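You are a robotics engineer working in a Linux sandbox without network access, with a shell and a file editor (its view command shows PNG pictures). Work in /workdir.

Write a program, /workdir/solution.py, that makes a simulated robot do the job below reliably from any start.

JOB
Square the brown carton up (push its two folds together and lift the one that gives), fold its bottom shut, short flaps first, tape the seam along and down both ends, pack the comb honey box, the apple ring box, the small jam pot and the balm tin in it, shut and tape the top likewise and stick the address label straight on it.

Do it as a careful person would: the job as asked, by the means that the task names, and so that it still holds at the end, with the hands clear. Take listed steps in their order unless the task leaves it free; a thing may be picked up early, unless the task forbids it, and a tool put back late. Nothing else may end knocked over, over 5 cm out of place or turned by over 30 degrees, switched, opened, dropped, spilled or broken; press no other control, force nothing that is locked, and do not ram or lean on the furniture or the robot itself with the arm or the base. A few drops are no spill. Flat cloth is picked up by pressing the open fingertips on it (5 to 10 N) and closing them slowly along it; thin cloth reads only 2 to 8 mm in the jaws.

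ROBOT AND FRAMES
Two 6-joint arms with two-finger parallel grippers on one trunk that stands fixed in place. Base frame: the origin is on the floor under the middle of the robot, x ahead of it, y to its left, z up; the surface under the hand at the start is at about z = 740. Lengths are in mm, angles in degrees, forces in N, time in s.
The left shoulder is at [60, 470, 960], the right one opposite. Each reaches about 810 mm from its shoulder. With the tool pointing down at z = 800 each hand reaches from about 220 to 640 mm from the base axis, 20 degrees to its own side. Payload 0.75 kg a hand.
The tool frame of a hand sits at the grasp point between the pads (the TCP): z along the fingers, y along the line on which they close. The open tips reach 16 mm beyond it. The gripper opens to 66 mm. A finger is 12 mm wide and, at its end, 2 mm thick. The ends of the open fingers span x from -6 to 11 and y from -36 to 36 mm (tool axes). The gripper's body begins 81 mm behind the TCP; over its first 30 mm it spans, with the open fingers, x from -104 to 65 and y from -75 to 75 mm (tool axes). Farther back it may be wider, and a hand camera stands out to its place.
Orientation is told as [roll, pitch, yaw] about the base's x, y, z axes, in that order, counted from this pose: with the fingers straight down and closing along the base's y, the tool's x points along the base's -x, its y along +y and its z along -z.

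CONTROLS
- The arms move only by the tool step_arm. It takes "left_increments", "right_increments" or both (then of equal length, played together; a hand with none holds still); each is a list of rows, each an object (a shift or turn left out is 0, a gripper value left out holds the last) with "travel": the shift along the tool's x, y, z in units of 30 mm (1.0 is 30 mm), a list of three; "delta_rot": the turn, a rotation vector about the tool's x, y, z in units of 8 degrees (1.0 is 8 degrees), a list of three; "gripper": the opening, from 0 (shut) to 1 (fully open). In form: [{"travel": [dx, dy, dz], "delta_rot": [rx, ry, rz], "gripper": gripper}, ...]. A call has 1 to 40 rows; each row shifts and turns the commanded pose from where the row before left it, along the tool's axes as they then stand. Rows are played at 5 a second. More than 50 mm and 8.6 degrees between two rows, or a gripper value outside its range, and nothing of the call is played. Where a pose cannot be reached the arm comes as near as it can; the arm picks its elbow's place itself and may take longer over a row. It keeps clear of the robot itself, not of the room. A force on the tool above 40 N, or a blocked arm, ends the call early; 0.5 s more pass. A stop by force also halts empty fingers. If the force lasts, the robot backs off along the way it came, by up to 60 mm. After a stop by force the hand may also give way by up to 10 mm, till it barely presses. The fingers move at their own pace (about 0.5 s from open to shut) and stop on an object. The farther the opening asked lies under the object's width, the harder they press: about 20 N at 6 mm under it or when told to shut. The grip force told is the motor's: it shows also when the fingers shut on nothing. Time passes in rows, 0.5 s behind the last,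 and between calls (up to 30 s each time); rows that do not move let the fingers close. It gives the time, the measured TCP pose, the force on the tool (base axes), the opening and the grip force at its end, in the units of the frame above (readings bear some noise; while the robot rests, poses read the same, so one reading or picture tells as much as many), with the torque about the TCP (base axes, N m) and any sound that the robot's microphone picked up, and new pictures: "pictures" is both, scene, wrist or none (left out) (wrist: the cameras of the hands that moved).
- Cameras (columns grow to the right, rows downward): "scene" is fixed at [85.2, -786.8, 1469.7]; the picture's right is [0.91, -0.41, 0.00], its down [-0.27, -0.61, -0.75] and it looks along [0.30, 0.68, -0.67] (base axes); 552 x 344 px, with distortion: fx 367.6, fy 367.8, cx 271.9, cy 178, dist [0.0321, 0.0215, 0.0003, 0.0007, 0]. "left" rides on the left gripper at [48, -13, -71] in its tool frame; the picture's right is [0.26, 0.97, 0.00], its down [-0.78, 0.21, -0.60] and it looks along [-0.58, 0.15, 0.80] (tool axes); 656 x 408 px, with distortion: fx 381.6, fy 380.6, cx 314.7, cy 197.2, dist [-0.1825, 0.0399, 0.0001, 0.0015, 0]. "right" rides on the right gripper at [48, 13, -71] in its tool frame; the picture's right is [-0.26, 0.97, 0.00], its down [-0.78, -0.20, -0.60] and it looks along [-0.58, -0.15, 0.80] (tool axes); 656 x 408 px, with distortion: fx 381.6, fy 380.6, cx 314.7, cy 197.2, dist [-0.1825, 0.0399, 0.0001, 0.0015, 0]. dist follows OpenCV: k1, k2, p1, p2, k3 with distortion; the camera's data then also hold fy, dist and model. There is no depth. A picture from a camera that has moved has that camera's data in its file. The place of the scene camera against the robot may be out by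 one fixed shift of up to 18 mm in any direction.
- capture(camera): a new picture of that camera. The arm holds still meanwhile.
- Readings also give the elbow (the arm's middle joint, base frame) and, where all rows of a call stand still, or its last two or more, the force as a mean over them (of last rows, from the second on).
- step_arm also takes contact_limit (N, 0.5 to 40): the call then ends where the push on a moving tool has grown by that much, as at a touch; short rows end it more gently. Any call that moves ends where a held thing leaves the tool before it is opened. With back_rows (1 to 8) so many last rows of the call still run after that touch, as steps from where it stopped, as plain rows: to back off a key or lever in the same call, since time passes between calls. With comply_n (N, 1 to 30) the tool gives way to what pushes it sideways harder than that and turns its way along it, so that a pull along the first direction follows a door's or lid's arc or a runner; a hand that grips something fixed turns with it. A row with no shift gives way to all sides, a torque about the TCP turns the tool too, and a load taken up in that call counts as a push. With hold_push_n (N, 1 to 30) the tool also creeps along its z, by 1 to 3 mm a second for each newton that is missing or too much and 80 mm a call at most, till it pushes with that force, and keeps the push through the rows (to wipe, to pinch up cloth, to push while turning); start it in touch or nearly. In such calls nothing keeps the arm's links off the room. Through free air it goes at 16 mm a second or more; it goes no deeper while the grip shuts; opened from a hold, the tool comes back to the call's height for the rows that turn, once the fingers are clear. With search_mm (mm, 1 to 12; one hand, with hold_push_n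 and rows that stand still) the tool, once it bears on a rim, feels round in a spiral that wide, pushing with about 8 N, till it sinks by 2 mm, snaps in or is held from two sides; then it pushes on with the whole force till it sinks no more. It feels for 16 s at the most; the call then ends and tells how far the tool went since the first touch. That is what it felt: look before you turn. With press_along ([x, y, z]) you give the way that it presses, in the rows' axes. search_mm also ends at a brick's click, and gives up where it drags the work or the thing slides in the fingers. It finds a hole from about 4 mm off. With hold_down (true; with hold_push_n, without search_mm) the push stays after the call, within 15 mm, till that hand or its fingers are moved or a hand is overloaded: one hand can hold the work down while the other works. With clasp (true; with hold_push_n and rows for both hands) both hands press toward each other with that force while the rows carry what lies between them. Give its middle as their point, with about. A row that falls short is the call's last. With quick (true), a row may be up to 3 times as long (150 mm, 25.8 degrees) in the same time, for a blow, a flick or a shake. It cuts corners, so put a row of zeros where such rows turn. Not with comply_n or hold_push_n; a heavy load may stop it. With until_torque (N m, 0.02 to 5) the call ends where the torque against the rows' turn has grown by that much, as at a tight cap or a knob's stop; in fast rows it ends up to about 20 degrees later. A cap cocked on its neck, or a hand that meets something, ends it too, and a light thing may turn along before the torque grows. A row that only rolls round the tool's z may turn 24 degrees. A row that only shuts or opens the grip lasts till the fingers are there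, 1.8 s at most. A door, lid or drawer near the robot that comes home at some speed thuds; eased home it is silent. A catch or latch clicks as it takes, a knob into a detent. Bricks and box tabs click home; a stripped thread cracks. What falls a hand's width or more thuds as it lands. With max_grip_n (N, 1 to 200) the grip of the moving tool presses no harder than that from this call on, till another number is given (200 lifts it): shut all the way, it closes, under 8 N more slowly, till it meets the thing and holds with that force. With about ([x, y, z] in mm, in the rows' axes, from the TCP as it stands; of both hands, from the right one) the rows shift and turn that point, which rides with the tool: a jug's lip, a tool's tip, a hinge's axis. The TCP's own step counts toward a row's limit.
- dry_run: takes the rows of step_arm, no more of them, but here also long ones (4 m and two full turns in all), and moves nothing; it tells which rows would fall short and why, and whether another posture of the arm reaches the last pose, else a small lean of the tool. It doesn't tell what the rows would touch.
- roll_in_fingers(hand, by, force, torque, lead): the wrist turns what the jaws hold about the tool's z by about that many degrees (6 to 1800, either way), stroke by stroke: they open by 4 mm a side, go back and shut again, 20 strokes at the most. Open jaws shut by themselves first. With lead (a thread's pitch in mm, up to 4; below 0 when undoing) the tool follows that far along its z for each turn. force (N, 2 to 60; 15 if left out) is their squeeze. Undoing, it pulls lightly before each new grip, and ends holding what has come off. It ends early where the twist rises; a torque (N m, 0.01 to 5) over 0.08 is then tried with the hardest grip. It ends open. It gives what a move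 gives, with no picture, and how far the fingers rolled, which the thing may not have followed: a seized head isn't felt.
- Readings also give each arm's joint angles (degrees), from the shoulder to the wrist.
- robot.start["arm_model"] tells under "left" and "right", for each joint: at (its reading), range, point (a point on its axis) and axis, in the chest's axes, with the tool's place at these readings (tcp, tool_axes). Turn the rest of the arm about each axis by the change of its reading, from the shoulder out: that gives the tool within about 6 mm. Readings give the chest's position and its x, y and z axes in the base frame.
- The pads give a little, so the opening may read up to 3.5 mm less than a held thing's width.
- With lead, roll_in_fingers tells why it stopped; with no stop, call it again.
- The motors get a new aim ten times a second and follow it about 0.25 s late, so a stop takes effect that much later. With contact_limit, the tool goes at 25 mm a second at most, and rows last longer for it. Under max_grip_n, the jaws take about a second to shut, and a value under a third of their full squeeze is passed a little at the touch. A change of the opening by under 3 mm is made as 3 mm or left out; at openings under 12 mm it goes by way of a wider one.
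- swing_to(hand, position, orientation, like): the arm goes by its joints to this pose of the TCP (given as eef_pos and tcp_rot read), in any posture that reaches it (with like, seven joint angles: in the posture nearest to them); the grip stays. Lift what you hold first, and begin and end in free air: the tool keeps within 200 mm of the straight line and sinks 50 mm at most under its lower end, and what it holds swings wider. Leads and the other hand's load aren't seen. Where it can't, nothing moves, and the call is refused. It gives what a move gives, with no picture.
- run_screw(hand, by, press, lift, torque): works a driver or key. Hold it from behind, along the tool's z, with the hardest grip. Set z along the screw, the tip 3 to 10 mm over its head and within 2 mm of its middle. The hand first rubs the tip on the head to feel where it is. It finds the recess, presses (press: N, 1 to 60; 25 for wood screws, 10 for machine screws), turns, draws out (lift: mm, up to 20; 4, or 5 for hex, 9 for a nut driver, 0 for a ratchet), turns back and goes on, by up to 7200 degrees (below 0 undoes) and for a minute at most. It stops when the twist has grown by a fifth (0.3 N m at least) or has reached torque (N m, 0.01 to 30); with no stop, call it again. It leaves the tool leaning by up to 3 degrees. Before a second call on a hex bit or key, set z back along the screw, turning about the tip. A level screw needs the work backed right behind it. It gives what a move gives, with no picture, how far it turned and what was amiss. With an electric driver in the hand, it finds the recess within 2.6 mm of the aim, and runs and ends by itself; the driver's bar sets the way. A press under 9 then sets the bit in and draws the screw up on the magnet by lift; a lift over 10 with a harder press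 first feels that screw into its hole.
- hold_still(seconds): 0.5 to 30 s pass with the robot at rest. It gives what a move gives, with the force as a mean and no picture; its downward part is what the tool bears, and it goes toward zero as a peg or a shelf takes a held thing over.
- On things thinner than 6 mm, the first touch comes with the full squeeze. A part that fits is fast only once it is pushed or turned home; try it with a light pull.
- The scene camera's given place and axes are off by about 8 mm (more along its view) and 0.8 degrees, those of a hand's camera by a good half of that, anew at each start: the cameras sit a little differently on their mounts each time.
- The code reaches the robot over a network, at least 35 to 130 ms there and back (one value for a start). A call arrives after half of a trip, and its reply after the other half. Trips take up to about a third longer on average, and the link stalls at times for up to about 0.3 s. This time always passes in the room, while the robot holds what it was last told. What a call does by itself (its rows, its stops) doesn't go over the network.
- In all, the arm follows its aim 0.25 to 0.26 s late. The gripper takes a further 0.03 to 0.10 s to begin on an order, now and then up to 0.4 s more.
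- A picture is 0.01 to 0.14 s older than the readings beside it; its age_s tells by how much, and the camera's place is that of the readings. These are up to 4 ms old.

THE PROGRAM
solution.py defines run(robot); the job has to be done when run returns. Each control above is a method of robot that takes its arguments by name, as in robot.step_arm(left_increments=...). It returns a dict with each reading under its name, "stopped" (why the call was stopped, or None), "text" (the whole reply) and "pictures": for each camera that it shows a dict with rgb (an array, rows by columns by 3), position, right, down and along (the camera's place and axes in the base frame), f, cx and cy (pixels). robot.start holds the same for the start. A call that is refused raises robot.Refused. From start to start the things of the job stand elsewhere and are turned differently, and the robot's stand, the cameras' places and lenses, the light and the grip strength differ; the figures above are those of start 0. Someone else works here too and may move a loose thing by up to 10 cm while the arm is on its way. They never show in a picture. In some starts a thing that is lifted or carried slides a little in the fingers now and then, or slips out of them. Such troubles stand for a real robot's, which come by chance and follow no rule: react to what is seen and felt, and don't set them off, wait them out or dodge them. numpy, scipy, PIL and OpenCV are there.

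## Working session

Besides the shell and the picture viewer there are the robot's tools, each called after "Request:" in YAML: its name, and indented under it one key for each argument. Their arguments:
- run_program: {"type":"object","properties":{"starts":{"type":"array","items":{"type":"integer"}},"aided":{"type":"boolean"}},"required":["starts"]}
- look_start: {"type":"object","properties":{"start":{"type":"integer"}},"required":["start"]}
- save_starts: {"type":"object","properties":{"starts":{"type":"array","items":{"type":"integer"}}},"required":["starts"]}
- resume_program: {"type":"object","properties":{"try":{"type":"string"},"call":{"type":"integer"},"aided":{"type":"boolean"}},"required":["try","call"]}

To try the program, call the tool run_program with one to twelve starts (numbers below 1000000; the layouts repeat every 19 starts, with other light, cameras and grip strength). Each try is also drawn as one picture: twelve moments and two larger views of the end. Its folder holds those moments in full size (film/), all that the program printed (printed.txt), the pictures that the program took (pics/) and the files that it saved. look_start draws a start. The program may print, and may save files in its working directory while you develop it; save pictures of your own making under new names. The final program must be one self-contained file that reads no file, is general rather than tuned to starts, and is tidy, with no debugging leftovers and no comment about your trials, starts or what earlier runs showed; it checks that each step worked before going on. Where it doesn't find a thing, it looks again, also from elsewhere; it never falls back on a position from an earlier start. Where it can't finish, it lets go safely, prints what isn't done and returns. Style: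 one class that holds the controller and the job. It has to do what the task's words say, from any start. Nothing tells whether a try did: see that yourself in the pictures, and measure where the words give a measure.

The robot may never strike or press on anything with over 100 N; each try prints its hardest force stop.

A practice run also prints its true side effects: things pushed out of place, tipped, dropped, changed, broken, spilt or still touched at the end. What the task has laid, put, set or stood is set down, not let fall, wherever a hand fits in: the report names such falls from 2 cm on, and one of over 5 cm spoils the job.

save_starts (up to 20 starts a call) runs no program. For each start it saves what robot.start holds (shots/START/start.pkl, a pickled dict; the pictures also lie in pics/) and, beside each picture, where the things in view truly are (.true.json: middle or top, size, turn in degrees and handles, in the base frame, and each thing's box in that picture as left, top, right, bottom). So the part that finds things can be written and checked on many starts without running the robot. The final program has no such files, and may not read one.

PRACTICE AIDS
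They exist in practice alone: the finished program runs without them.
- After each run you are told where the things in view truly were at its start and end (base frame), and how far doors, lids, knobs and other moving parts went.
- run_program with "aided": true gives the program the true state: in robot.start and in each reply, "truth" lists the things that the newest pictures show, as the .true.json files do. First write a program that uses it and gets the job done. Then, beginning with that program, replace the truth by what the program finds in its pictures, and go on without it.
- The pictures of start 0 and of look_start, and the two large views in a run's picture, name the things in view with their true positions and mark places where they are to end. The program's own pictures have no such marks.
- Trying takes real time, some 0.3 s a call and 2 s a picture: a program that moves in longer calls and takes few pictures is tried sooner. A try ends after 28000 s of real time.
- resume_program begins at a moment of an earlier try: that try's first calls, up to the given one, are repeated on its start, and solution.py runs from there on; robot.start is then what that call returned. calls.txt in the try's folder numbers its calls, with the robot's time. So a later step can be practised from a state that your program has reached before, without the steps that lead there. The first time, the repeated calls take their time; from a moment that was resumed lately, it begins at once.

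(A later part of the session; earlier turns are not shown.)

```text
truly, at the start (base frame, mm): brown carton middle [375.0, -170.0, 742.0], turned -70.0 degrees; comb honey box middle [359.0, 90.0, 755.0], turned -89.0 degrees; brown carton inside top [333.0, -185.0, 828.0], turned -70.0 degrees; apple ring box middle [442.0, 56.0, 758.0], turned -71.0 degrees; small jam pot middle [336.0, 205.0, 759.0], turned 107.0 degrees; balm tin middle [434.0, 209.0, 753.0], turned 89.0 degrees; address label middle [570.0, 88.0, 815.0], turned -68.0 degrees; brown carton left wall middle [363.0, -137.0, 749.0], turned to 2.0 degrees (shut 90.0, open 0.0); brown carton left bottom flap middle [278.0, -167.0, 749.0], turned to 0.0 degrees (shut 90.0, open 0.0); brown carton front bottom flap middle [287.0, -201.0, 742.0], turned to 0.0 degrees (shut 90.0, open 0.0); brown carton left top flap middle [448.0, -107.0, 749.0], turned to 0.0 degrees (shut 90.0, open 0.0); brown carton front top flap middle [463.0, -138.0, 742.0], turned to 0.0 degrees (shut 90.0, open 0.0); brown carton back wall middle [432.0, -330.0, 752.0], turned to 178.0 degrees (shut 90.0, open 0.0); brown carton back bottom flap middle [343.0, -361.0, 752.0], turned to 0.0 degrees (shut 90.0, open 0.0); brown carton back top flap middle [520.0, -298.0, 752.0], turned to 0.0 degrees (shut 90.0, open 0.0); brown carton right wall middle [444.0, -363.0, 745.0], turned to 2.0 degrees (shut 90.0, open 0.0)
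truly, at the end (base frame, mm): brown carton middle [451.0, -156.0, 792.0], turned -67.0 degrees; address label middle [414.0, -171.0, 845.0], turned -156.0 degrees; brown carton right top flap middle [402.0, -264.0, 839.0], turned to 89.9 degrees (shut 90.0, open 0.0); brown carton back top flap middle [332.0, -210.0, 843.0], turned to 90.2 degrees (shut 90.0, open 0.0); brown carton front top flap middle [411.0, -173.0, 843.0], turned to 90.2 degrees (shut 90.0, open 0.0); brown carton right wall middle [420.0, -303.0, 792.0], turned to 89.0 degrees (shut 90.0, open 0.0); brown carton back wall middle [292.0, -227.0, 792.0], turned to 91.0 degrees (shut 90.0, open 0.0); brown carton left top flap middle [341.0, -119.0, 839.0], turned to 89.9 degrees (shut 90.0, open 0.0); red tape gun middle [508.0, -504.0, 769.0], turned 5.0 degrees; brown carton left wall middle [323.0, -79.0, 792.0], turned to 89.0 degrees (shut 90.0, open 0.0); label feeder middle [594.0, 98.0, 777.0], turned -68.0 degrees
truly, parts that move: brown carton left wall turns from 90 (shut) to 0 (open) degrees: 2 at the start, 2 to 131.5 on the way, 89 at the end; brown carton left bottom flap turns from 90 (shut) to 0 (open) degrees: 0 at the start, 0 to 96.3 on the way, 89.7 at the end; brown carton front bottom flap turns from 90 (shut) to 0 (open) degrees: 0 at the start, -1.5 to 90.3 on the way, 90 at the end; brown carton left top flap turns from 90 (shut) to 0 (open) degrees: 0 at the start, 0 to 92.8 on the way, 89.9 at the end; brown carton front top flap turns from 90 (shut) to 0 (open) degrees: 0 at the start, -2.5 to 90.3 on the way, 90.2 at the end; brown carton back wall turns from 90 (shut) to 0 (open) degrees: 178 at the start, 48.5 to 178 on the way, 91 at the end; brown carton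 back bottom flap turns from 90 (shut) to 0 (open) degrees: 0 at the start, -2.2 to 90.3 on the way, 90 at the end; brown carton back top flap turns from 90 (shut) to 0 (open) degrees: 0 at the start, 0 to 90.3 on the way, 90.2 at the end

start 161: the program ran to its end; ended at 1253 s after 461 calls; force stops 2, the hardest at 40 N; side effects: none; picture: runs/087_start161/film.png
truly, at the start (base frame, mm): brown carton middle [358.0, -145.0, 742.0], turned -90.0 degrees; comb honey box middle [360.0, 163.0, 755.0], turned 179.0 degrees; brown carton inside top [313.0, -145.0, 828.0], turned -90.0 degrees; apple ring box middle [274.0, 66.0, 758.0], turned -8.0 degrees; small jam pot middle [397.0, 267.0, 759.0], turned 163.0 degrees; balm tin middle [474.0, 223.0, 753.0], turned 88.0 degrees; address label middle [503.0, 100.0, 815.0], turned -90.0 degrees; brown carton left wall middle [358.0, -110.0, 749.0], turned to 2.0 degrees (shut 90.0, open 0.0); brown carton left top flap middle [448.0, -110.0, 749.0], turned to 0.0 degrees (shut 90.0, open 0.0); brown carton front top flap middle [452.0, -145.0, 742.0], turned to 0.0 degrees (shut 90.0, open 0.0); brown carton left bottom flap middle [268.0, -110.0, 749.0], turned to 0.0 degrees (shut 90.0, open 0.0); brown carton front bottom flap middle [264.0, -145.0, 742.0], turned to 0.0 degrees (shut 90.0, open 0.0); brown carton back wall middle [358.0, -315.0, 752.0], turned to 178.0 degrees (shut 90.0, open 0.0); brown carton back top flap middle [452.0, -315.0, 752.0], turned to 0.0 degrees (shut 90.0, open 0.0); brown carton back bottom flap middle [264.0, -315.0, 752.0], turned to 0.0 degrees (shut 90.0, open 0.0); label feeder middle [529.0, 100.0, 777.0], turned -90.0 degrees
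truly, at the end (base frame, mm): brown carton middle [454.0, -165.0, 792.0], turned -70.0 degrees; address label middle [416.0, -180.0, 845.0], turned -160.0 degrees; brown carton right top flap middle [399.0, -271.0, 839.0], turned to 90.0 degrees (shut 90.0, open 0.0); brown carton back top flap middle [332.0, -213.0, 843.0], turned to 90.2 degrees (shut 90.0, open 0.0); brown carton front top flap middle [413.0, -180.0, 843.0], turned to 90.2 degrees (shut 90.0, open 0.0); brown carton right wall middle [414.0, -311.0, 792.0], turned to 88.8 degrees (shut 90.0, open 0.0); brown carton back wall middle [292.0, -228.0, 792.0], turned to 91.2 degrees (shut 90.0, open 0.0); brown carton left top flap middle [346.0, -122.0, 839.0], turned to 89.9 degrees (shut 90.0, open 0.0); label feeder middle [529.0, 100.0, 777.0], turned -90.0 degrees; brown carton left wall middle [331.0, -82.0, 792.0], turned to 88.8 degrees (shut 90.0, open 0.0); red tape gun middle [400.0, -578.0, 769.0], turned 10.0 degrees
truly, parts that move: brown carton left wall turns from 90 (shut) to 0 (open) degrees: 2 at the start, 2 to 135 on the way, 88.8 at the end; brown carton left top flap turns from 90 (shut) to 0 (open) degrees: 0 at the start, 0 to 93.4 on the way, 89.9 at the end; brown carton front top flap turns from 90 (shut) to 0 (open) degrees: 0 at the start, -2.6 to 90.3 on the way, 90.2 at the end; brown carton left bottom flap turns from 90 (shut) to 0 (open) degrees: 0 at the start, 0 to 92.5 on the way, 89.7 at the end; brown carton front bottom flap turns from 90 (shut) to 0 (open) degrees: 0 at the start, -1.1 to 90.3 on the way, 90 at the end; brown carton back wall turns from 90 (shut) to 0 (open) degrees: 178 at the start, 45 to 178 on the way, 91.2 at the end; brown carton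 back top flap turns from 90 (shut) to 0 (open) degrees: 0 at the start, -0.1 to 90.3 on the way, 90.2 at the end; brown carton back bottom flap turns from 90 (shut) to 0 (open) degrees: 0 at the start, -2.9 to 90.3 on the way, 90 at the end

start 162: the program ran to its end; ended at 1247 s after 451 calls; force stops 0; side effects: none; picture: runs/087_start162/film.png
truly, at the start (base frame, mm): brown carton middle [446.0, -108.0, 742.0], turned -95.0 degrees; comb honey box middle [247.0, 149.0, 755.0], turned -67.0 degrees; brown carton inside top [401.0, -104.0, 828.0], turned -95.0 degrees; apple ring box middle [388.0, 98.0, 758.0], turned -163.0 degrees; small jam pot middle [265.0, 49.0, 759.0], turned 26.0 degrees; balm tin middle [372.0, 335.0, 753.0], turned 168.0 degrees; address label middle [523.0, 155.0, 815.0], turned -78.0 degrees; brown carton left bottom flap middle [359.0, -64.0, 749.0], turned to 0.0 degrees (shut 90.0, open 0.0); brown carton front bottom flap middle [352.0, -99.0, 742.0], turned to 0.0 degrees (shut 90.0, open 0.0); brown carton left wall middle [449.0, -73.0, 749.0], turned to 2.0 degrees (shut 90.0, open 0.0); brown carton back bottom flap middle [336.0, -268.0, 752.0], turned to 0.0 degrees (shut 90.0, open 0.0); brown carton back wall middle [429.0, -277.0, 752.0], turned to 178.0 degrees (shut 90.0, open 0.0); brown carton right bottom flap middle [336.0, -304.0, 745.0], turned to -0.0 degrees (shut 90.0, open 0.0); brown carton left top flap middle [538.0, -82.0, 749.0], turned to 0.0 degrees (shut 90.0, open 0.0); brown carton front top flap middle [539.0, -117.0, 742.0], turned to 0.0 degrees (shut 90.0, open 0.0); brown carton right wall middle [426.0, -312.0, 745.0], turned to 2.0 degrees (shut 90.0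, open 0.0)
truly, at the end (base frame, mm): brown carton middle [465.0, -176.0, 792.0], turned -69.0 degrees; address label middle [431.0, -187.0, 845.0], turned -158.0 degrees; brown carton right top flap middle [412.0, -283.0, 839.0], turned to 89.9 degrees (shut 90.0, open 0.0); brown carton back top flap middle [345.0, -226.0, 843.0], turned to 90.2 degrees (shut 90.0, open 0.0); brown carton front top flap middle [425.0, -191.0, 843.0], turned to 90.2 degrees (shut 90.0, open 0.0); brown carton right wall middle [428.0, -322.0, 792.0], turned to 88.5 degrees (shut 90.0, open 0.0); brown carton left top flap middle [357.0, -135.0, 839.0], turned to 89.9 degrees (shut 90.0, open 0.0); brown carton back wall middle [305.0, -242.0, 792.0], turned to 91.5 degrees (shut 90.0, open 0.0); red tape gun middle [379.0, -499.0, 769.0], turned 5.0 degrees; label feeder middle [548.0, 161.0, 777.0], turned -78.0 degrees; brown carton left wall middle [341.0, -95.0, 792.0], turned to 88.5 degrees (shut 90.0, open 0.0); leaflet middle [688.0, -232.0, 873.0], turned -92.0 degrees
truly, parts that move: brown carton left bottom flap turns from 90 (shut) to 0 (open) degrees: 0 at the start, 0 to 95.7 on the way, 89.7 at the end; brown carton front bottom flap turns from 90 (shut) to 0 (open) degrees: 0 at the start, -1.5 to 90.3 on the way, 90 at the end; brown carton left wall turns from 90 (shut) to 0 (open) degrees: 2 at the start, 2 to 130.8 on the way, 88.5 at the end; brown carton back bottom flap turns from 90 (shut) to 0 (open) degrees: 0 at the start, -2.2 to 90.3 on the way, 90.1 at the end; brown carton back wall turns from 90 (shut) to 0 (open) degrees: 178 at the start, 49.2 to 178 on the way, 91.5 at the end; brown carton right bottom flap turns from 90 (shut) to 0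 (open) degrees: -0 at the start, -0 to 96.3 on the way, 89.7 at the end; brown carton left top flap turns from 90 (shut) to 0 (open) degrees: 0 at the start, -0.1 to 94.1 on the way, 89.9 at the end; brown carton front top flap turns from 90 (shut) to 0 (open) degrees: 0 at the start, -2.9 to 90.3 on the way, 90.2 at the end

start 163: the program ran to its end; ended at 1283 s after 454 calls; force stops 0; side effects: none; picture: runs/087_start163/film.png
truly, at the start (base frame, mm): brown carton middle [331.0, -119.0, 742.0], turned -93.0 degrees; comb honey box middle [267.0, 84.0, 755.0], turned -123.0 degrees; brown carton inside top [287.0, -116.0, 828.0], turned -93.0 degrees; apple ring box middle [427.0, 95.0, 758.0], turned -17.0 degrees; small jam pot middle [333.0, 320.0, 759.0], turned 168.0 degrees; balm tin middle [305.0, 187.0, 753.0], turned 92.0 degrees; address label middle [467.0, 247.0, 815.0], turned -83.0 degrees; brown carton left wall middle [333.0, -84.0, 749.0], turned to 2.0 degrees (shut 90.0, open 0.0); brown carton left top flap middle [423.0, -89.0, 749.0], turned to 0.0 degrees (shut 90.0, open 0.0); brown carton left bottom flap middle [243.0, -79.0, 749.0], turned to 0.0 degrees (shut 90.0, open 0.0); brown carton front top flap middle [425.0, -124.0, 742.0], turned to 0.0 degrees (shut 90.0, open 0.0); brown carton front bottom flap middle [238.0, -114.0, 742.0], turned to 0.0 degrees (shut 90.0, open 0.0); brown carton back wall middle [322.0, -289.0, 752.0], turned to 178.0 degrees (shut 90.0, open 0.0); label feeder middle [493.0, 250.0, 777.0], turned -83.0 degrees; brown carton back top flap middle [416.0, -294.0, 752.0], turned to 0.0 degrees (shut 90.0, open 0.0); brown carton back bottom flap middle [228.0,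 -283.0, 752.0], turned to 0.0 degrees (shut 90.0, open 0.0)
truly, at the end (base frame, mm): brown carton middle [457.0, -160.0, 792.0], turned -65.0 degrees; address label middle [419.0, -175.0, 845.0], turned -156.0 degrees; brown carton right top flap middle [412.0, -268.0, 839.0], turned to 89.9 degrees (shut 90.0, open 0.0); brown carton back top flap middle [338.0, -216.0, 843.0], turned to 90.2 degrees (shut 90.0, open 0.0); brown carton front top flap middle [417.0, -178.0, 843.0], turned to 90.2 degrees (shut 90.0, open 0.0); brown carton right wall middle [430.0, -307.0, 792.0], turned to 90.0 degrees (shut 90.0, open 0.0); label feeder middle [493.0, 250.0, 777.0], turned -83.0 degrees; brown carton back wall middle [299.0, -234.0, 792.0], turned to 90.0 degrees (shut 90.0, open 0.0); brown carton left top flap middle [344.0, -126.0, 839.0], turned to 89.9 degrees (shut 90.0, open 0.0); red tape gun middle [383.0, -516.0, 769.0], turned -6.0 degrees; brown carton left wall middle [326.0, -87.0, 792.0], turned to 90.0 degrees (shut 90.0, open 0.0); leaflet middle [668.0, -169.0, 873.0], turned -91.0 degrees
truly, parts that move: brown carton left wall turns from 90 (shut) to 0 (open) degrees: 2 at the start, 2 to 135 on the way, 90 at the end; brown carton left top flap turns from 90 (shut) to 0 (open) degrees: 0 at the start, -0.1 to 92.5 on the way, 89.9 at the end; brown carton left bottom flap turns from 90 (shut) to 0 (open) degrees: 0 at the start, 0 to 101.2 on the way, 89.7 at the end; brown carton front top flap turns from 90 (shut) to 0 (open) degrees: 0 at the start, -2.8 to 90.3 on the way, 90.2 at the end; brown carton front bottom flap turns from 90 (shut) to 0 (open) degrees: 0 at the start, -1.5 to 90.3 on the way, 90 at the end; brown carton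 back wall turns from 90 (shut) to 0 (open) degrees: 178 at the start, 45 to 178 on the way, 90 at the end; brown carton back top flap turns from 90 (shut) to 0 (open) degrees: 0 at the start, -0.6 to 90.3 on the way, 90.2 at the end; brown carton back bottom flap turns from 90 (shut) to 0 (open) degrees: 0 at the start, -2.2 to 90.3 on the way, 90 at the end

start 164: the program ran to its end; ended at 1330 s after 476 calls; force stops 0; side effects: none; picture: runs/087_start164/film.png
truly, at the start (base frame, mm): brown carton middle [303.0, -156.0, 742.0], turned -94.0 degrees; comb honey box middle [311.0, 61.0, 755.0], turned -167.0 degrees; brown carton inside top [259.0, -153.0, 828.0], turned -94.0 degrees; apple ring box middle [408.0, 187.0, 758.0], turned 83.0 degrees; balm tin middle [557.0, 188.0, 753.0], turned 94.0 degrees; address label middle [563.0, 55.0, 815.0], turned -92.0 degrees; brown carton left top flap middle [396.0, -128.0, 749.0], turned to 0.0 degrees (shut 90.0, open 0.0); brown carton front top flap middle [397.0, -163.0, 742.0], turned to 0.0 degrees (shut 90.0, open 0.0); brown carton left wall middle [306.0, -121.0, 749.0], turned to 2.0 degrees (shut 90.0, open 0.0); brown carton back top flap middle [385.0, -333.0, 752.0], turned to 0.0 degrees (shut 90.0, open 0.0); brown carton back wall middle [291.0, -326.0, 752.0], turned to 178.0 degrees (shut 90.0, open 0.0); brown carton left bottom flap middle [216.0, -115.0, 749.0], turned to 0.0 degrees (shut 90.0, open 0.0); brown carton front bottom flap middle [210.0, -150.0, 742.0], turned to 0.0 degrees (shut 90.0, open 0.0); brown carton back bottom flap middle [198.0, -319.0, 752.0], turned to 0.0 degrees (shut 90.0, open 0.0); leaflet middle [688.0, -284.0, 873.0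], turned -105.0 degrees; label feeder middle [589.0, 54.0, 777.0], turned -92.0 degrees
truly, at the end (base frame, mm): brown carton middle [448.0, -157.0, 792.0], turned -66.0 degrees; address label middle [408.0, -172.0, 845.0], turned -156.0 degrees; brown carton right top flap middle [401.0, -264.0, 839.0], turned to 89.9 degrees (shut 90.0, open 0.0); brown carton back top flap middle [328.0, -210.0, 843.0], turned to 90.2 degrees (shut 90.0, open 0.0); brown carton front top flap middle [408.0, -175.0, 843.0], turned to 90.2 degrees (shut 90.0, open 0.0); brown carton right wall middle [418.0, -304.0, 792.0], turned to 90.0 degrees (shut 90.0, open 0.0); brown carton back wall middle [289.0, -228.0, 792.0], turned to 90.0 degrees (shut 90.0, open 0.0); brown carton left top flap middle [336.0, -121.0, 839.0], turned to 89.9 degrees (shut 90.0, open 0.0); red tape gun middle [367.0, -530.0, 769.0], turned 10.0 degrees; brown carton left wall middle [319.0, -81.0, 792.0], turned to 90.0 degrees (shut 90.0, open 0.0); leaflet middle [688.0, -284.0, 873.0], turned -105.0 degrees; label feeder middle [589.0, 54.0, 777.0], turned -92.0 degrees
truly, parts that move: brown carton left top flap turns from 90 (shut) to 0 (open) degrees: 0 at the start, -0.1 to 98.2 on the way, 89.9 at the end; brown carton front top flap turns from 90 (shut) to 0 (open) degrees: 0 at the start, -3.6 to 90.3 on the way, 90.2 at the end; brown carton left wall turns from 90 (shut) to 0 (open) degrees: 2 at the start, 2 to 135 on the way, 90 at the end; brown carton back top flap turns from 90 (shut) to 0 (open) degrees: 0 at the start, -0.3 to 90.3 on the way, 90.2 at the end; brown carton back wall turns from 90 (shut) to 0 (open) degrees: 178 at the start, 45 to 178 on the way, 90 at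 the end; brown carton left bottom flap turns from 90 (shut) to 0 (open) degrees: 0 at the start, 0 to 95.3 on the way, 89.7 at the end; brown carton front bottom flap turns from 90 (shut) to 0 (open) degrees: 0 at the start, 0 to 90.3 on the way, 90.1 at the end; brown carton back bottom flap turns from 90 (shut) to 0 (open) degrees: 0 at the start, -2.3 to 90.3 on the way, 90 at the end

start 165: the program ran to its end; ended at 1230 s after 432 calls; force stops 0; side effects: none; picture: runs/087_start165/film.png
truly, at the start (base frame, mm): brown carton middle [358.0, -45.0, 742.0], turned -90.0 degrees; comb honey box middle [356.0, 192.0, 755.0], turned -37.0 degrees; brown carton inside top [313.0, -45.0, 828.0], turned -90.0 degrees; apple ring box middle [335.0, 368.0, 758.0], turned -105.0 degrees; small jam pot middle [264.0, 253.0, 759.0], turned -6.0 degrees; balm tin middle [489.0, 321.0, 753.0], turned -103.0 degrees; address label middle [503.0, 200.0, 815.0], turned -90.0 degrees; brown carton left wall middle [358.0, -10.0, 749.0], turned to 2.0 degrees (shut 90.0, open 0.0); brown carton left bottom flap middle [268.0, -10.0, 749.0], turned to 0.0 degrees (shut 90.0, open 0.0); brown carton left top flap middle [448.0, -10.0, 749.0], turned to 0.0 degrees (shut 90.0, open 0.0); brown carton front bottom flap middle [264.0, -45.0, 742.0], turned to 0.0 degrees (shut 90.0, open 0.0); brown carton front top flap middle [452.0, -45.0, 742.0], turned to 0.0 degrees (shut 90.0, open 0.0); label feeder middle [529.0, 200.0, 777.0], turned -90.0 degrees; brown carton back wall middle [358.0, -215.0, 752.0], turned to 178.0 degrees (shut 90.0, open 0.0); brown carton back bottom flap middle [264.0, -215.0, 752.0], turned to 0.0 degrees (shut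 90.0, open 0.0); brown carton back top flap middle [452.0, -215.0, 752.0], turned to 0.0 degrees (shut 90.0, open 0.0)
truly, at the end (base frame, mm): brown carton middle [451.0, -173.0, 792.0], turned -71.0 degrees; address label middle [415.0, -185.0, 845.0], turned -161.0 degrees; brown carton right top flap middle [394.0, -278.0, 839.0], turned to 89.9 degrees (shut 90.0, open 0.0); brown carton back top flap middle [329.0, -219.0, 843.0], turned to 90.2 degrees (shut 90.0, open 0.0); brown carton front top flap middle [410.0, -187.0, 843.0], turned to 90.2 degrees (shut 90.0, open 0.0); brown carton right wall middle [409.0, -318.0, 792.0], turned to 88.4 degrees (shut 90.0, open 0.0); brown carton left top flap middle [345.0, -128.0, 839.0], turned to 89.9 degrees (shut 90.0, open 0.0); brown carton back wall middle [288.0, -233.0, 792.0], turned to 91.6 degrees (shut 90.0, open 0.0); red tape gun middle [397.0, -476.0, 769.0], turned 9.0 degrees; label feeder middle [529.0, 200.0, 777.0], turned -90.0 degrees; brown carton left wall middle [330.0, -88.0, 792.0], turned to 88.4 degrees (shut 90.0, open 0.0)
truly, parts that move: brown carton left wall turns from 90 (shut) to 0 (open) degrees: 2 at the start, 2 to 131.9 on the way, 88.4 at the end; brown carton left bottom flap turns from 90 (shut) to 0 (open) degrees: 0 at the start, 0 to 95.1 on the way, 89.7 at the end; brown carton left top flap turns from 90 (shut) to 0 (open) degrees: 0 at the start, -0.1 to 94 on the way, 89.9 at the end; brown carton front bottom flap turns from 90 (shut) to 0 (open) degrees: 0 at the start, -1.5 to 90.3 on the way, 90 at the end; brown carton front top flap turns from 90 (shut) to 0 (open) degrees: 0 at the start, -2.7 to 90.3 on the way, 90.2 at the end; brown carton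 back wall turns from 90 (shut) to 0 (open) degrees: 178 at the start, 48.1 to 178 on the way, 91.6 at the end; brown carton back bottom flap turns from 90 (shut) to 0 (open) degrees: 0 at the start, -2.3 to 90.3 on the way, 90 at the end; brown carton back top flap turns from 90 (shut) to 0 (open) degrees: 0 at the start, -0.3 to 90.3 on the way, 90.2 at the end

start 166: the program ran to its end; ended at 1302 s after 456 calls; force stops 0; side effects: none; picture: runs/087_start166/film.png
truly, at the start (base frame, mm): brown carton middle [321.0, -221.0, 742.0], turned -62.0 degrees; comb honey box middle [276.0, 1.0, 755.0], turned -122.0 degrees; brown carton inside top [281.0, -242.0, 828.0], turned -62.0 degrees; apple ring box middle [246.0, 182.0, 758.0], turned 151.0 degrees; small jam pot middle [367.0, 118.0, 759.0], turned -156.0 degrees; balm tin middle [451.0, 234.0, 753.0], turned 2.0 degrees; address label middle [490.0, 75.0, 815.0], turned -86.0 degrees; brown carton front top flap middle [404.0, -178.0, 742.0], turned to 0.0 degrees (shut 90.0, open 0.0); brown carton left top flap middle [384.0, -149.0, 749.0], turned to 0.0 degrees (shut 90.0, open 0.0); brown carton left wall middle [304.0, -190.0, 749.0], turned to 2.0 degrees (shut 90.0, open 0.0); brown carton back top flap middle [482.0, -328.0, 752.0], turned to 0.0 degrees (shut 90.0, open 0.0); brown carton back wall middle [399.0, -372.0, 752.0], turned to 178.0 degrees (shut 90.0, open 0.0); brown carton right top flap middle [495.0, -361.0, 745.0], turned to -0.0 degrees (shut 90.0, open 0.0); brown carton right wall middle [416.0, -403.0, 745.0], turned to 2.0 degrees (shut 90.0, open 0.0); brown carton left bottom flap middle [225.0, -232.0, 749.0], turned to 0.0 degrees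 (shut 90.0, open 0.0); brown carton front bottom flap middle [237.0, -265.0, 742.0], turned to 0.0 degrees (shut 90.0, open 0.0)
truly, at the end (base frame, mm): brown carton middle [456.0, -164.0, 792.0], turned -71.0 degrees; address label middle [419.0, -180.0, 845.0], turned -162.0 degrees; brown carton right top flap middle [399.0, -271.0, 839.0], turned to 89.9 degrees (shut 90.0, open 0.0); brown carton back top flap middle [335.0, -213.0, 843.0], turned to 90.2 degrees (shut 90.0, open 0.0); brown carton front top flap middle [415.0, -179.0, 843.0], turned to 90.2 degrees (shut 90.0, open 0.0); brown carton right wall middle [414.0, -311.0, 792.0], turned to 87.7 degrees (shut 90.0, open 0.0); brown carton back wall middle [294.0, -227.0, 792.0], turned to 92.3 degrees (shut 90.0, open 0.0); brown carton left top flap middle [351.0, -121.0, 839.0], turned to 89.9 degrees (shut 90.0, open 0.0); label feeder middle [516.0, 76.0, 777.0], turned -86.0 degrees; brown carton left wall middle [335.0, -81.0, 792.0], turned to 87.7 degrees (shut 90.0, open 0.0); red tape gun middle [359.0, -591.0, 769.0], turned 13.0 degrees
truly, parts that move: brown carton front top flap turns from 90 (shut) to 0 (open) degrees: 0 at the start, -3.1 to 90.3 on the way, 90.2 at the end; brown carton left top flap turns from 90 (shut) to 0 (open) degrees: 0 at the start, 0 to 93.4 on the way, 89.9 at the end; brown carton left wall turns from 90 (shut) to 0 (open) degrees: 2 at the start, 2 to 130.2 on the way, 87.7 at the end; brown carton back top flap turns from 90 (shut) to 0 (open) degrees: 0 at the start, -1 to 90.3 on the way, 90.2 at the end; brown carton back wall turns from 90 (shut) to 0 (open) degrees: 178 at the start, 49.8 to 178 on the way, 92.3 at the end; brown carton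 right top flap turns from 90 (shut) to 0 (open) degrees: -0 at the start, -0 to 97.5 on the way, 89.9 at the end; brown carton right wall turns from 90 (shut) to 0 (open) degrees: 2 at the start, 2 to 126.4 on the way, 87.7 at the end; brown carton left bottom flap turns from 90 (shut) to 0 (open) degrees: 0 at the start, 0 to 95.8 on the way, 89.7 at the end

start 167: the program ran to its end; ended at 1270 s after 467 calls; force stops 1, the hardest at 40 N; side effects: none; picture: runs/087_start167/film.png
truly, at the start (base frame, mm): brown carton middle [408.0, -195.0, 742.0], turned -90.0 degrees; comb honey box middle [303.0, 20.0, 755.0], turned -87.0 degrees; brown carton inside top [363.0, -195.0, 828.0], turned -90.0 degrees; apple ring box middle [431.0, -2.0, 758.0], turned 57.0 degrees; small jam pot middle [301.0, 192.0, 759.0], turned -91.0 degrees; balm tin middle [433.0, 98.0, 753.0], turned 64.0 degrees; address label middle [553.0, 50.0, 815.0], turned -90.0 degrees; brown carton left wall middle [408.0, -160.0, 749.0], turned to 2.0 degrees (shut 90.0, open 0.0); brown carton front top flap middle [502.0, -195.0, 742.0], turned to 0.0 degrees (shut 90.0, open 0.0); brown carton left top flap middle [498.0, -160.0, 749.0], turned to 0.0 degrees (shut 90.0, open 0.0); brown carton back wall middle [408.0, -365.0, 752.0], turned to 178.0 degrees (shut 90.0, open 0.0); brown carton back top flap middle [502.0, -365.0, 752.0], turned to 0.0 degrees (shut 90.0, open 0.0); brown carton front bottom flap middle [314.0, -195.0, 742.0], turned to 0.0 degrees (shut 90.0, open 0.0); brown carton left bottom flap middle [318.0, -160.0, 749.0], turned to 0.0 degrees (shut 90.0, open 0.0); brown carton right wall middle [408.0, -400.0, 745.0],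 turned to 2.0 degrees (shut 90.0, open 0.0); brown carton right top flap middle [498.0, -400.0, 745.0], turned to -0.0 degrees (shut 90.0, open 0.0)
truly, at the end (base frame, mm): brown carton middle [453.0, -175.0, 792.0], turned -69.0 degrees; address label middle [416.0, -187.0, 845.0], turned -159.0 degrees; brown carton right top flap middle [401.0, -280.0, 839.0], turned to 89.9 degrees (shut 90.0, open 0.0); brown carton back top flap middle [332.0, -223.0, 843.0], turned to 90.2 degrees (shut 90.0, open 0.0); brown carton front top flap middle [413.0, -191.0, 843.0], turned to 90.2 degrees (shut 90.0, open 0.0); brown carton right wall middle [416.0, -320.0, 792.0], turned to 89.9 degrees (shut 90.0, open 0.0); brown carton left top flap middle [344.0, -133.0, 839.0], turned to 89.9 degrees (shut 90.0, open 0.0); brown carton back wall middle [291.0, -238.0, 792.0], turned to 90.1 degrees (shut 90.0, open 0.0); brown carton left wall middle [328.0, -93.0, 792.0], turned to 89.9 degrees (shut 90.0, open 0.0); label feeder middle [579.0, 50.0, 777.0], turned -90.0 degrees
truly, parts that move: brown carton left wall turns from 90 (shut) to 0 (open) degrees: 2 at the start, 2 to 135 on the way, 89.9 at the end; brown carton front top flap turns from 90 (shut) to 0 (open) degrees: 0 at the start, -3 to 90.3 on the way, 90.2 at the end; brown carton left top flap turns from 90 (shut) to 0 (open) degrees: 0 at the start, 0 to 92.6 on the way, 89.9 at the end; brown carton back wall turns from 90 (shut) to 0 (open) degrees: 178 at the start, 45 to 178 on the way, 90.1 at the end; brown carton back top flap turns from 90 (shut) to 0 (open) degrees: 0 at the start, -1.5 to 90.3 on the way, 90.2 at the end; brown carton front bottom flap turns from 90 (shut) to 0 (open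) degrees: 0 at the start, -1.5 to 90.3 on the way, 90.1 at the end; brown carton left bottom flap turns from 90 (shut) to 0 (open) degrees: 0 at the start, 0 to 94.1 on the way, 89.7 at the end; brown carton right wall turns from 90 (shut) to 0 (open) degrees: 2 at the start, 2 to 133.7 on the way, 89.9 at the end

start 168: the program ran to its end; ended at 1414 s after 506 calls; force stops 0; side effects: none; picture: runs/087_start168/film.png
truly, at the start (base frame, mm): brown carton middle [313.0, -171.0, 742.0], turned -65.0 degrees; comb honey box middle [233.0, 55.0, 755.0], turned -85.0 degrees; brown carton inside top [272.0, -190.0, 828.0], turned -65.0 degrees; apple ring box middle [361.0, 55.0, 758.0], turned -58.0 degrees; small jam pot middle [253.0, 255.0, 759.0], turned -74.0 degrees; balm tin middle [235.0, 157.0, 753.0], turned 151.0 degrees; address label middle [525.0, 159.0, 815.0], turned -89.0 degrees; brown carton left wall middle [298.0, -139.0, 749.0], turned to 2.0 degrees (shut 90.0, open 0.0); brown carton left bottom flap middle [216.0, -177.0, 749.0], turned to 0.0 degrees (shut 90.0, open 0.0); brown carton left top flap middle [379.0, -101.0, 749.0], turned to 0.0 degrees (shut 90.0, open 0.0); brown carton front bottom flap middle [228.0, -211.0, 742.0], turned to 0.0 degrees (shut 90.0, open 0.0); brown carton front top flap middle [398.0, -131.0, 742.0], turned to 0.0 degrees (shut 90.0, open 0.0); brown carton back wall middle [385.0, -324.0, 752.0], turned to 178.0 degrees (shut 90.0, open 0.0); brown carton back bottom flap middle [300.0, -364.0, 752.0], turned to 0.0 degrees (shut 90.0, open 0.0); brown carton back top flap middle [470.0, -284.0, 752.0], turned to 0.0 degrees (shut 90.0, open 0.0); brown carton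 right wall middle [400.0, -356.0, 745.0], turned to 2.0 degrees (shut 90.0, open 0.0)
truly, at the end (base frame, mm): brown carton middle [452.0, -167.0, 792.0], turned -66.0 degrees; address label middle [417.0, -177.0, 845.0], turned -156.0 degrees; brown carton right top flap middle [405.0, -274.0, 839.0], turned to 89.9 degrees (shut 90.0, open 0.0); brown carton back top flap middle [333.0, -220.0, 843.0], turned to 90.1 degrees (shut 90.0, open 0.0); brown carton front top flap middle [413.0, -184.0, 843.0], turned to 90.1 degrees (shut 90.0, open 0.0); brown carton right wall middle [422.0, -313.0, 792.0], turned to 90.0 degrees (shut 90.0, open 0.0); brown carton back wall middle [294.0, -237.0, 792.0], turned to 90.0 degrees (shut 90.0, open 0.0); brown carton left top flap middle [341.0, -130.0, 839.0], turned to 89.9 degrees (shut 90.0, open 0.0); label feeder middle [551.0, 160.0, 777.0], turned -89.0 degrees; leaflet middle [658.0, -254.0, 873.0], turned -92.0 degrees; brown carton left wall middle [324.0, -91.0, 792.0], turned to 90.0 degrees (shut 90.0, open 0.0)
truly, parts that move: brown carton left wall turns from 90 (shut) to 0 (open) degrees: 2 at the start, 2 to 135 on the way, 90 at the end; brown carton left bottom flap turns from 90 (shut) to 0 (open) degrees: 0 at the start, 0 to 95.8 on the way, 89.7 at the end; brown carton left top flap turns from 90 (shut) to 0 (open) degrees: 0 at the start, 0 to 90 on the way, 89.9 at the end; brown carton front bottom flap turns from 90 (shut) to 0 (open) degrees: 0 at the start, -1.5 to 90.3 on the way, 90 at the end; brown carton front top flap turns from 90 (shut) to 0 (open) degrees: 0 at the start, -2.4 to 90.3 on the way, 90.1 at the end; brown carton back wall turns from 90 (shut) to 0 (open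) degrees: 178 at the start, 45 to 178 on the way, 90 at the end; brown carton back bottom flap turns from 90 (shut) to 0 (open) degrees: 0 at the start, -2.3 to 90.3 on the way, 90 at the end; brown carton back top flap turns from 90 (shut) to 0 (open) degrees: 0 at the start, 0 to 90.3 on the way, 90.1 at the end
```

```bash
cd /workdir/runs; for d in 087_start*; do echo "$d printed: [$(cat $d/printed.txt | tr '\n' ' ')] swings: $(grep swing_to $d/calls.txt | cut -d' ' -f1 | tr '\n' ' ')"; done; cmp ../solution.py 087_start157/solution.py && echo same; cd ../dev; rm -f ../v/m.png; python3 t91.py "087_start15[7-9]"; mv ../v/m.png ../v/w1.png; python3 t91.py "087_start16[0-3]"; mv ../v/m.png ../v/w2.png; python3 t91.py "087_start16[4-8]"; mv ../v/m.png ../v/w3.png
```

```text
087_start157 printed: [] swings: 1 2 73 74 145 151 
087_start158 printed: [] swings: 1 2 77 78 
087_start159 printed: [] swings: 1 2 134 135 362 363 
087_start160 printed: [] swings: 1 2 113 114 216 217 344 345 
087_start161 printed: [] swings: 1 2 36 37 64 65 
087_start162 printed: [] swings: 1 2 
087_start163 printed: [] swings: 1 2 104 105 
087_start164 printed: [] swings: 1 2 101 102 370 371 
087_start165 printed: [] swings: 1 2 
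087_start166 printed: [] swings: 1 2 106 107 
087_start167 printed: [] swings: 1 2 56 57 138 139 373 374 
087_start168 printed: [] swings: 1 2 91 92 
same
start157 [(165, True), (432, False)]
start158 [(171, True), (406, False)]
start159 [(297, True), (573, False)]
start160 [(200, True), (488, False)]
start161 [(225, True), (471, False)]
start162 [(199, True), (447, False)]
start163 [(202, True), (451, False)]
start164 [(197, True), (477, False)]
start165 [(177, True), (434, False)]
start166 [(199, True), (454, False)]
start167 [(476, False)]
start168 [(466, False)]
```

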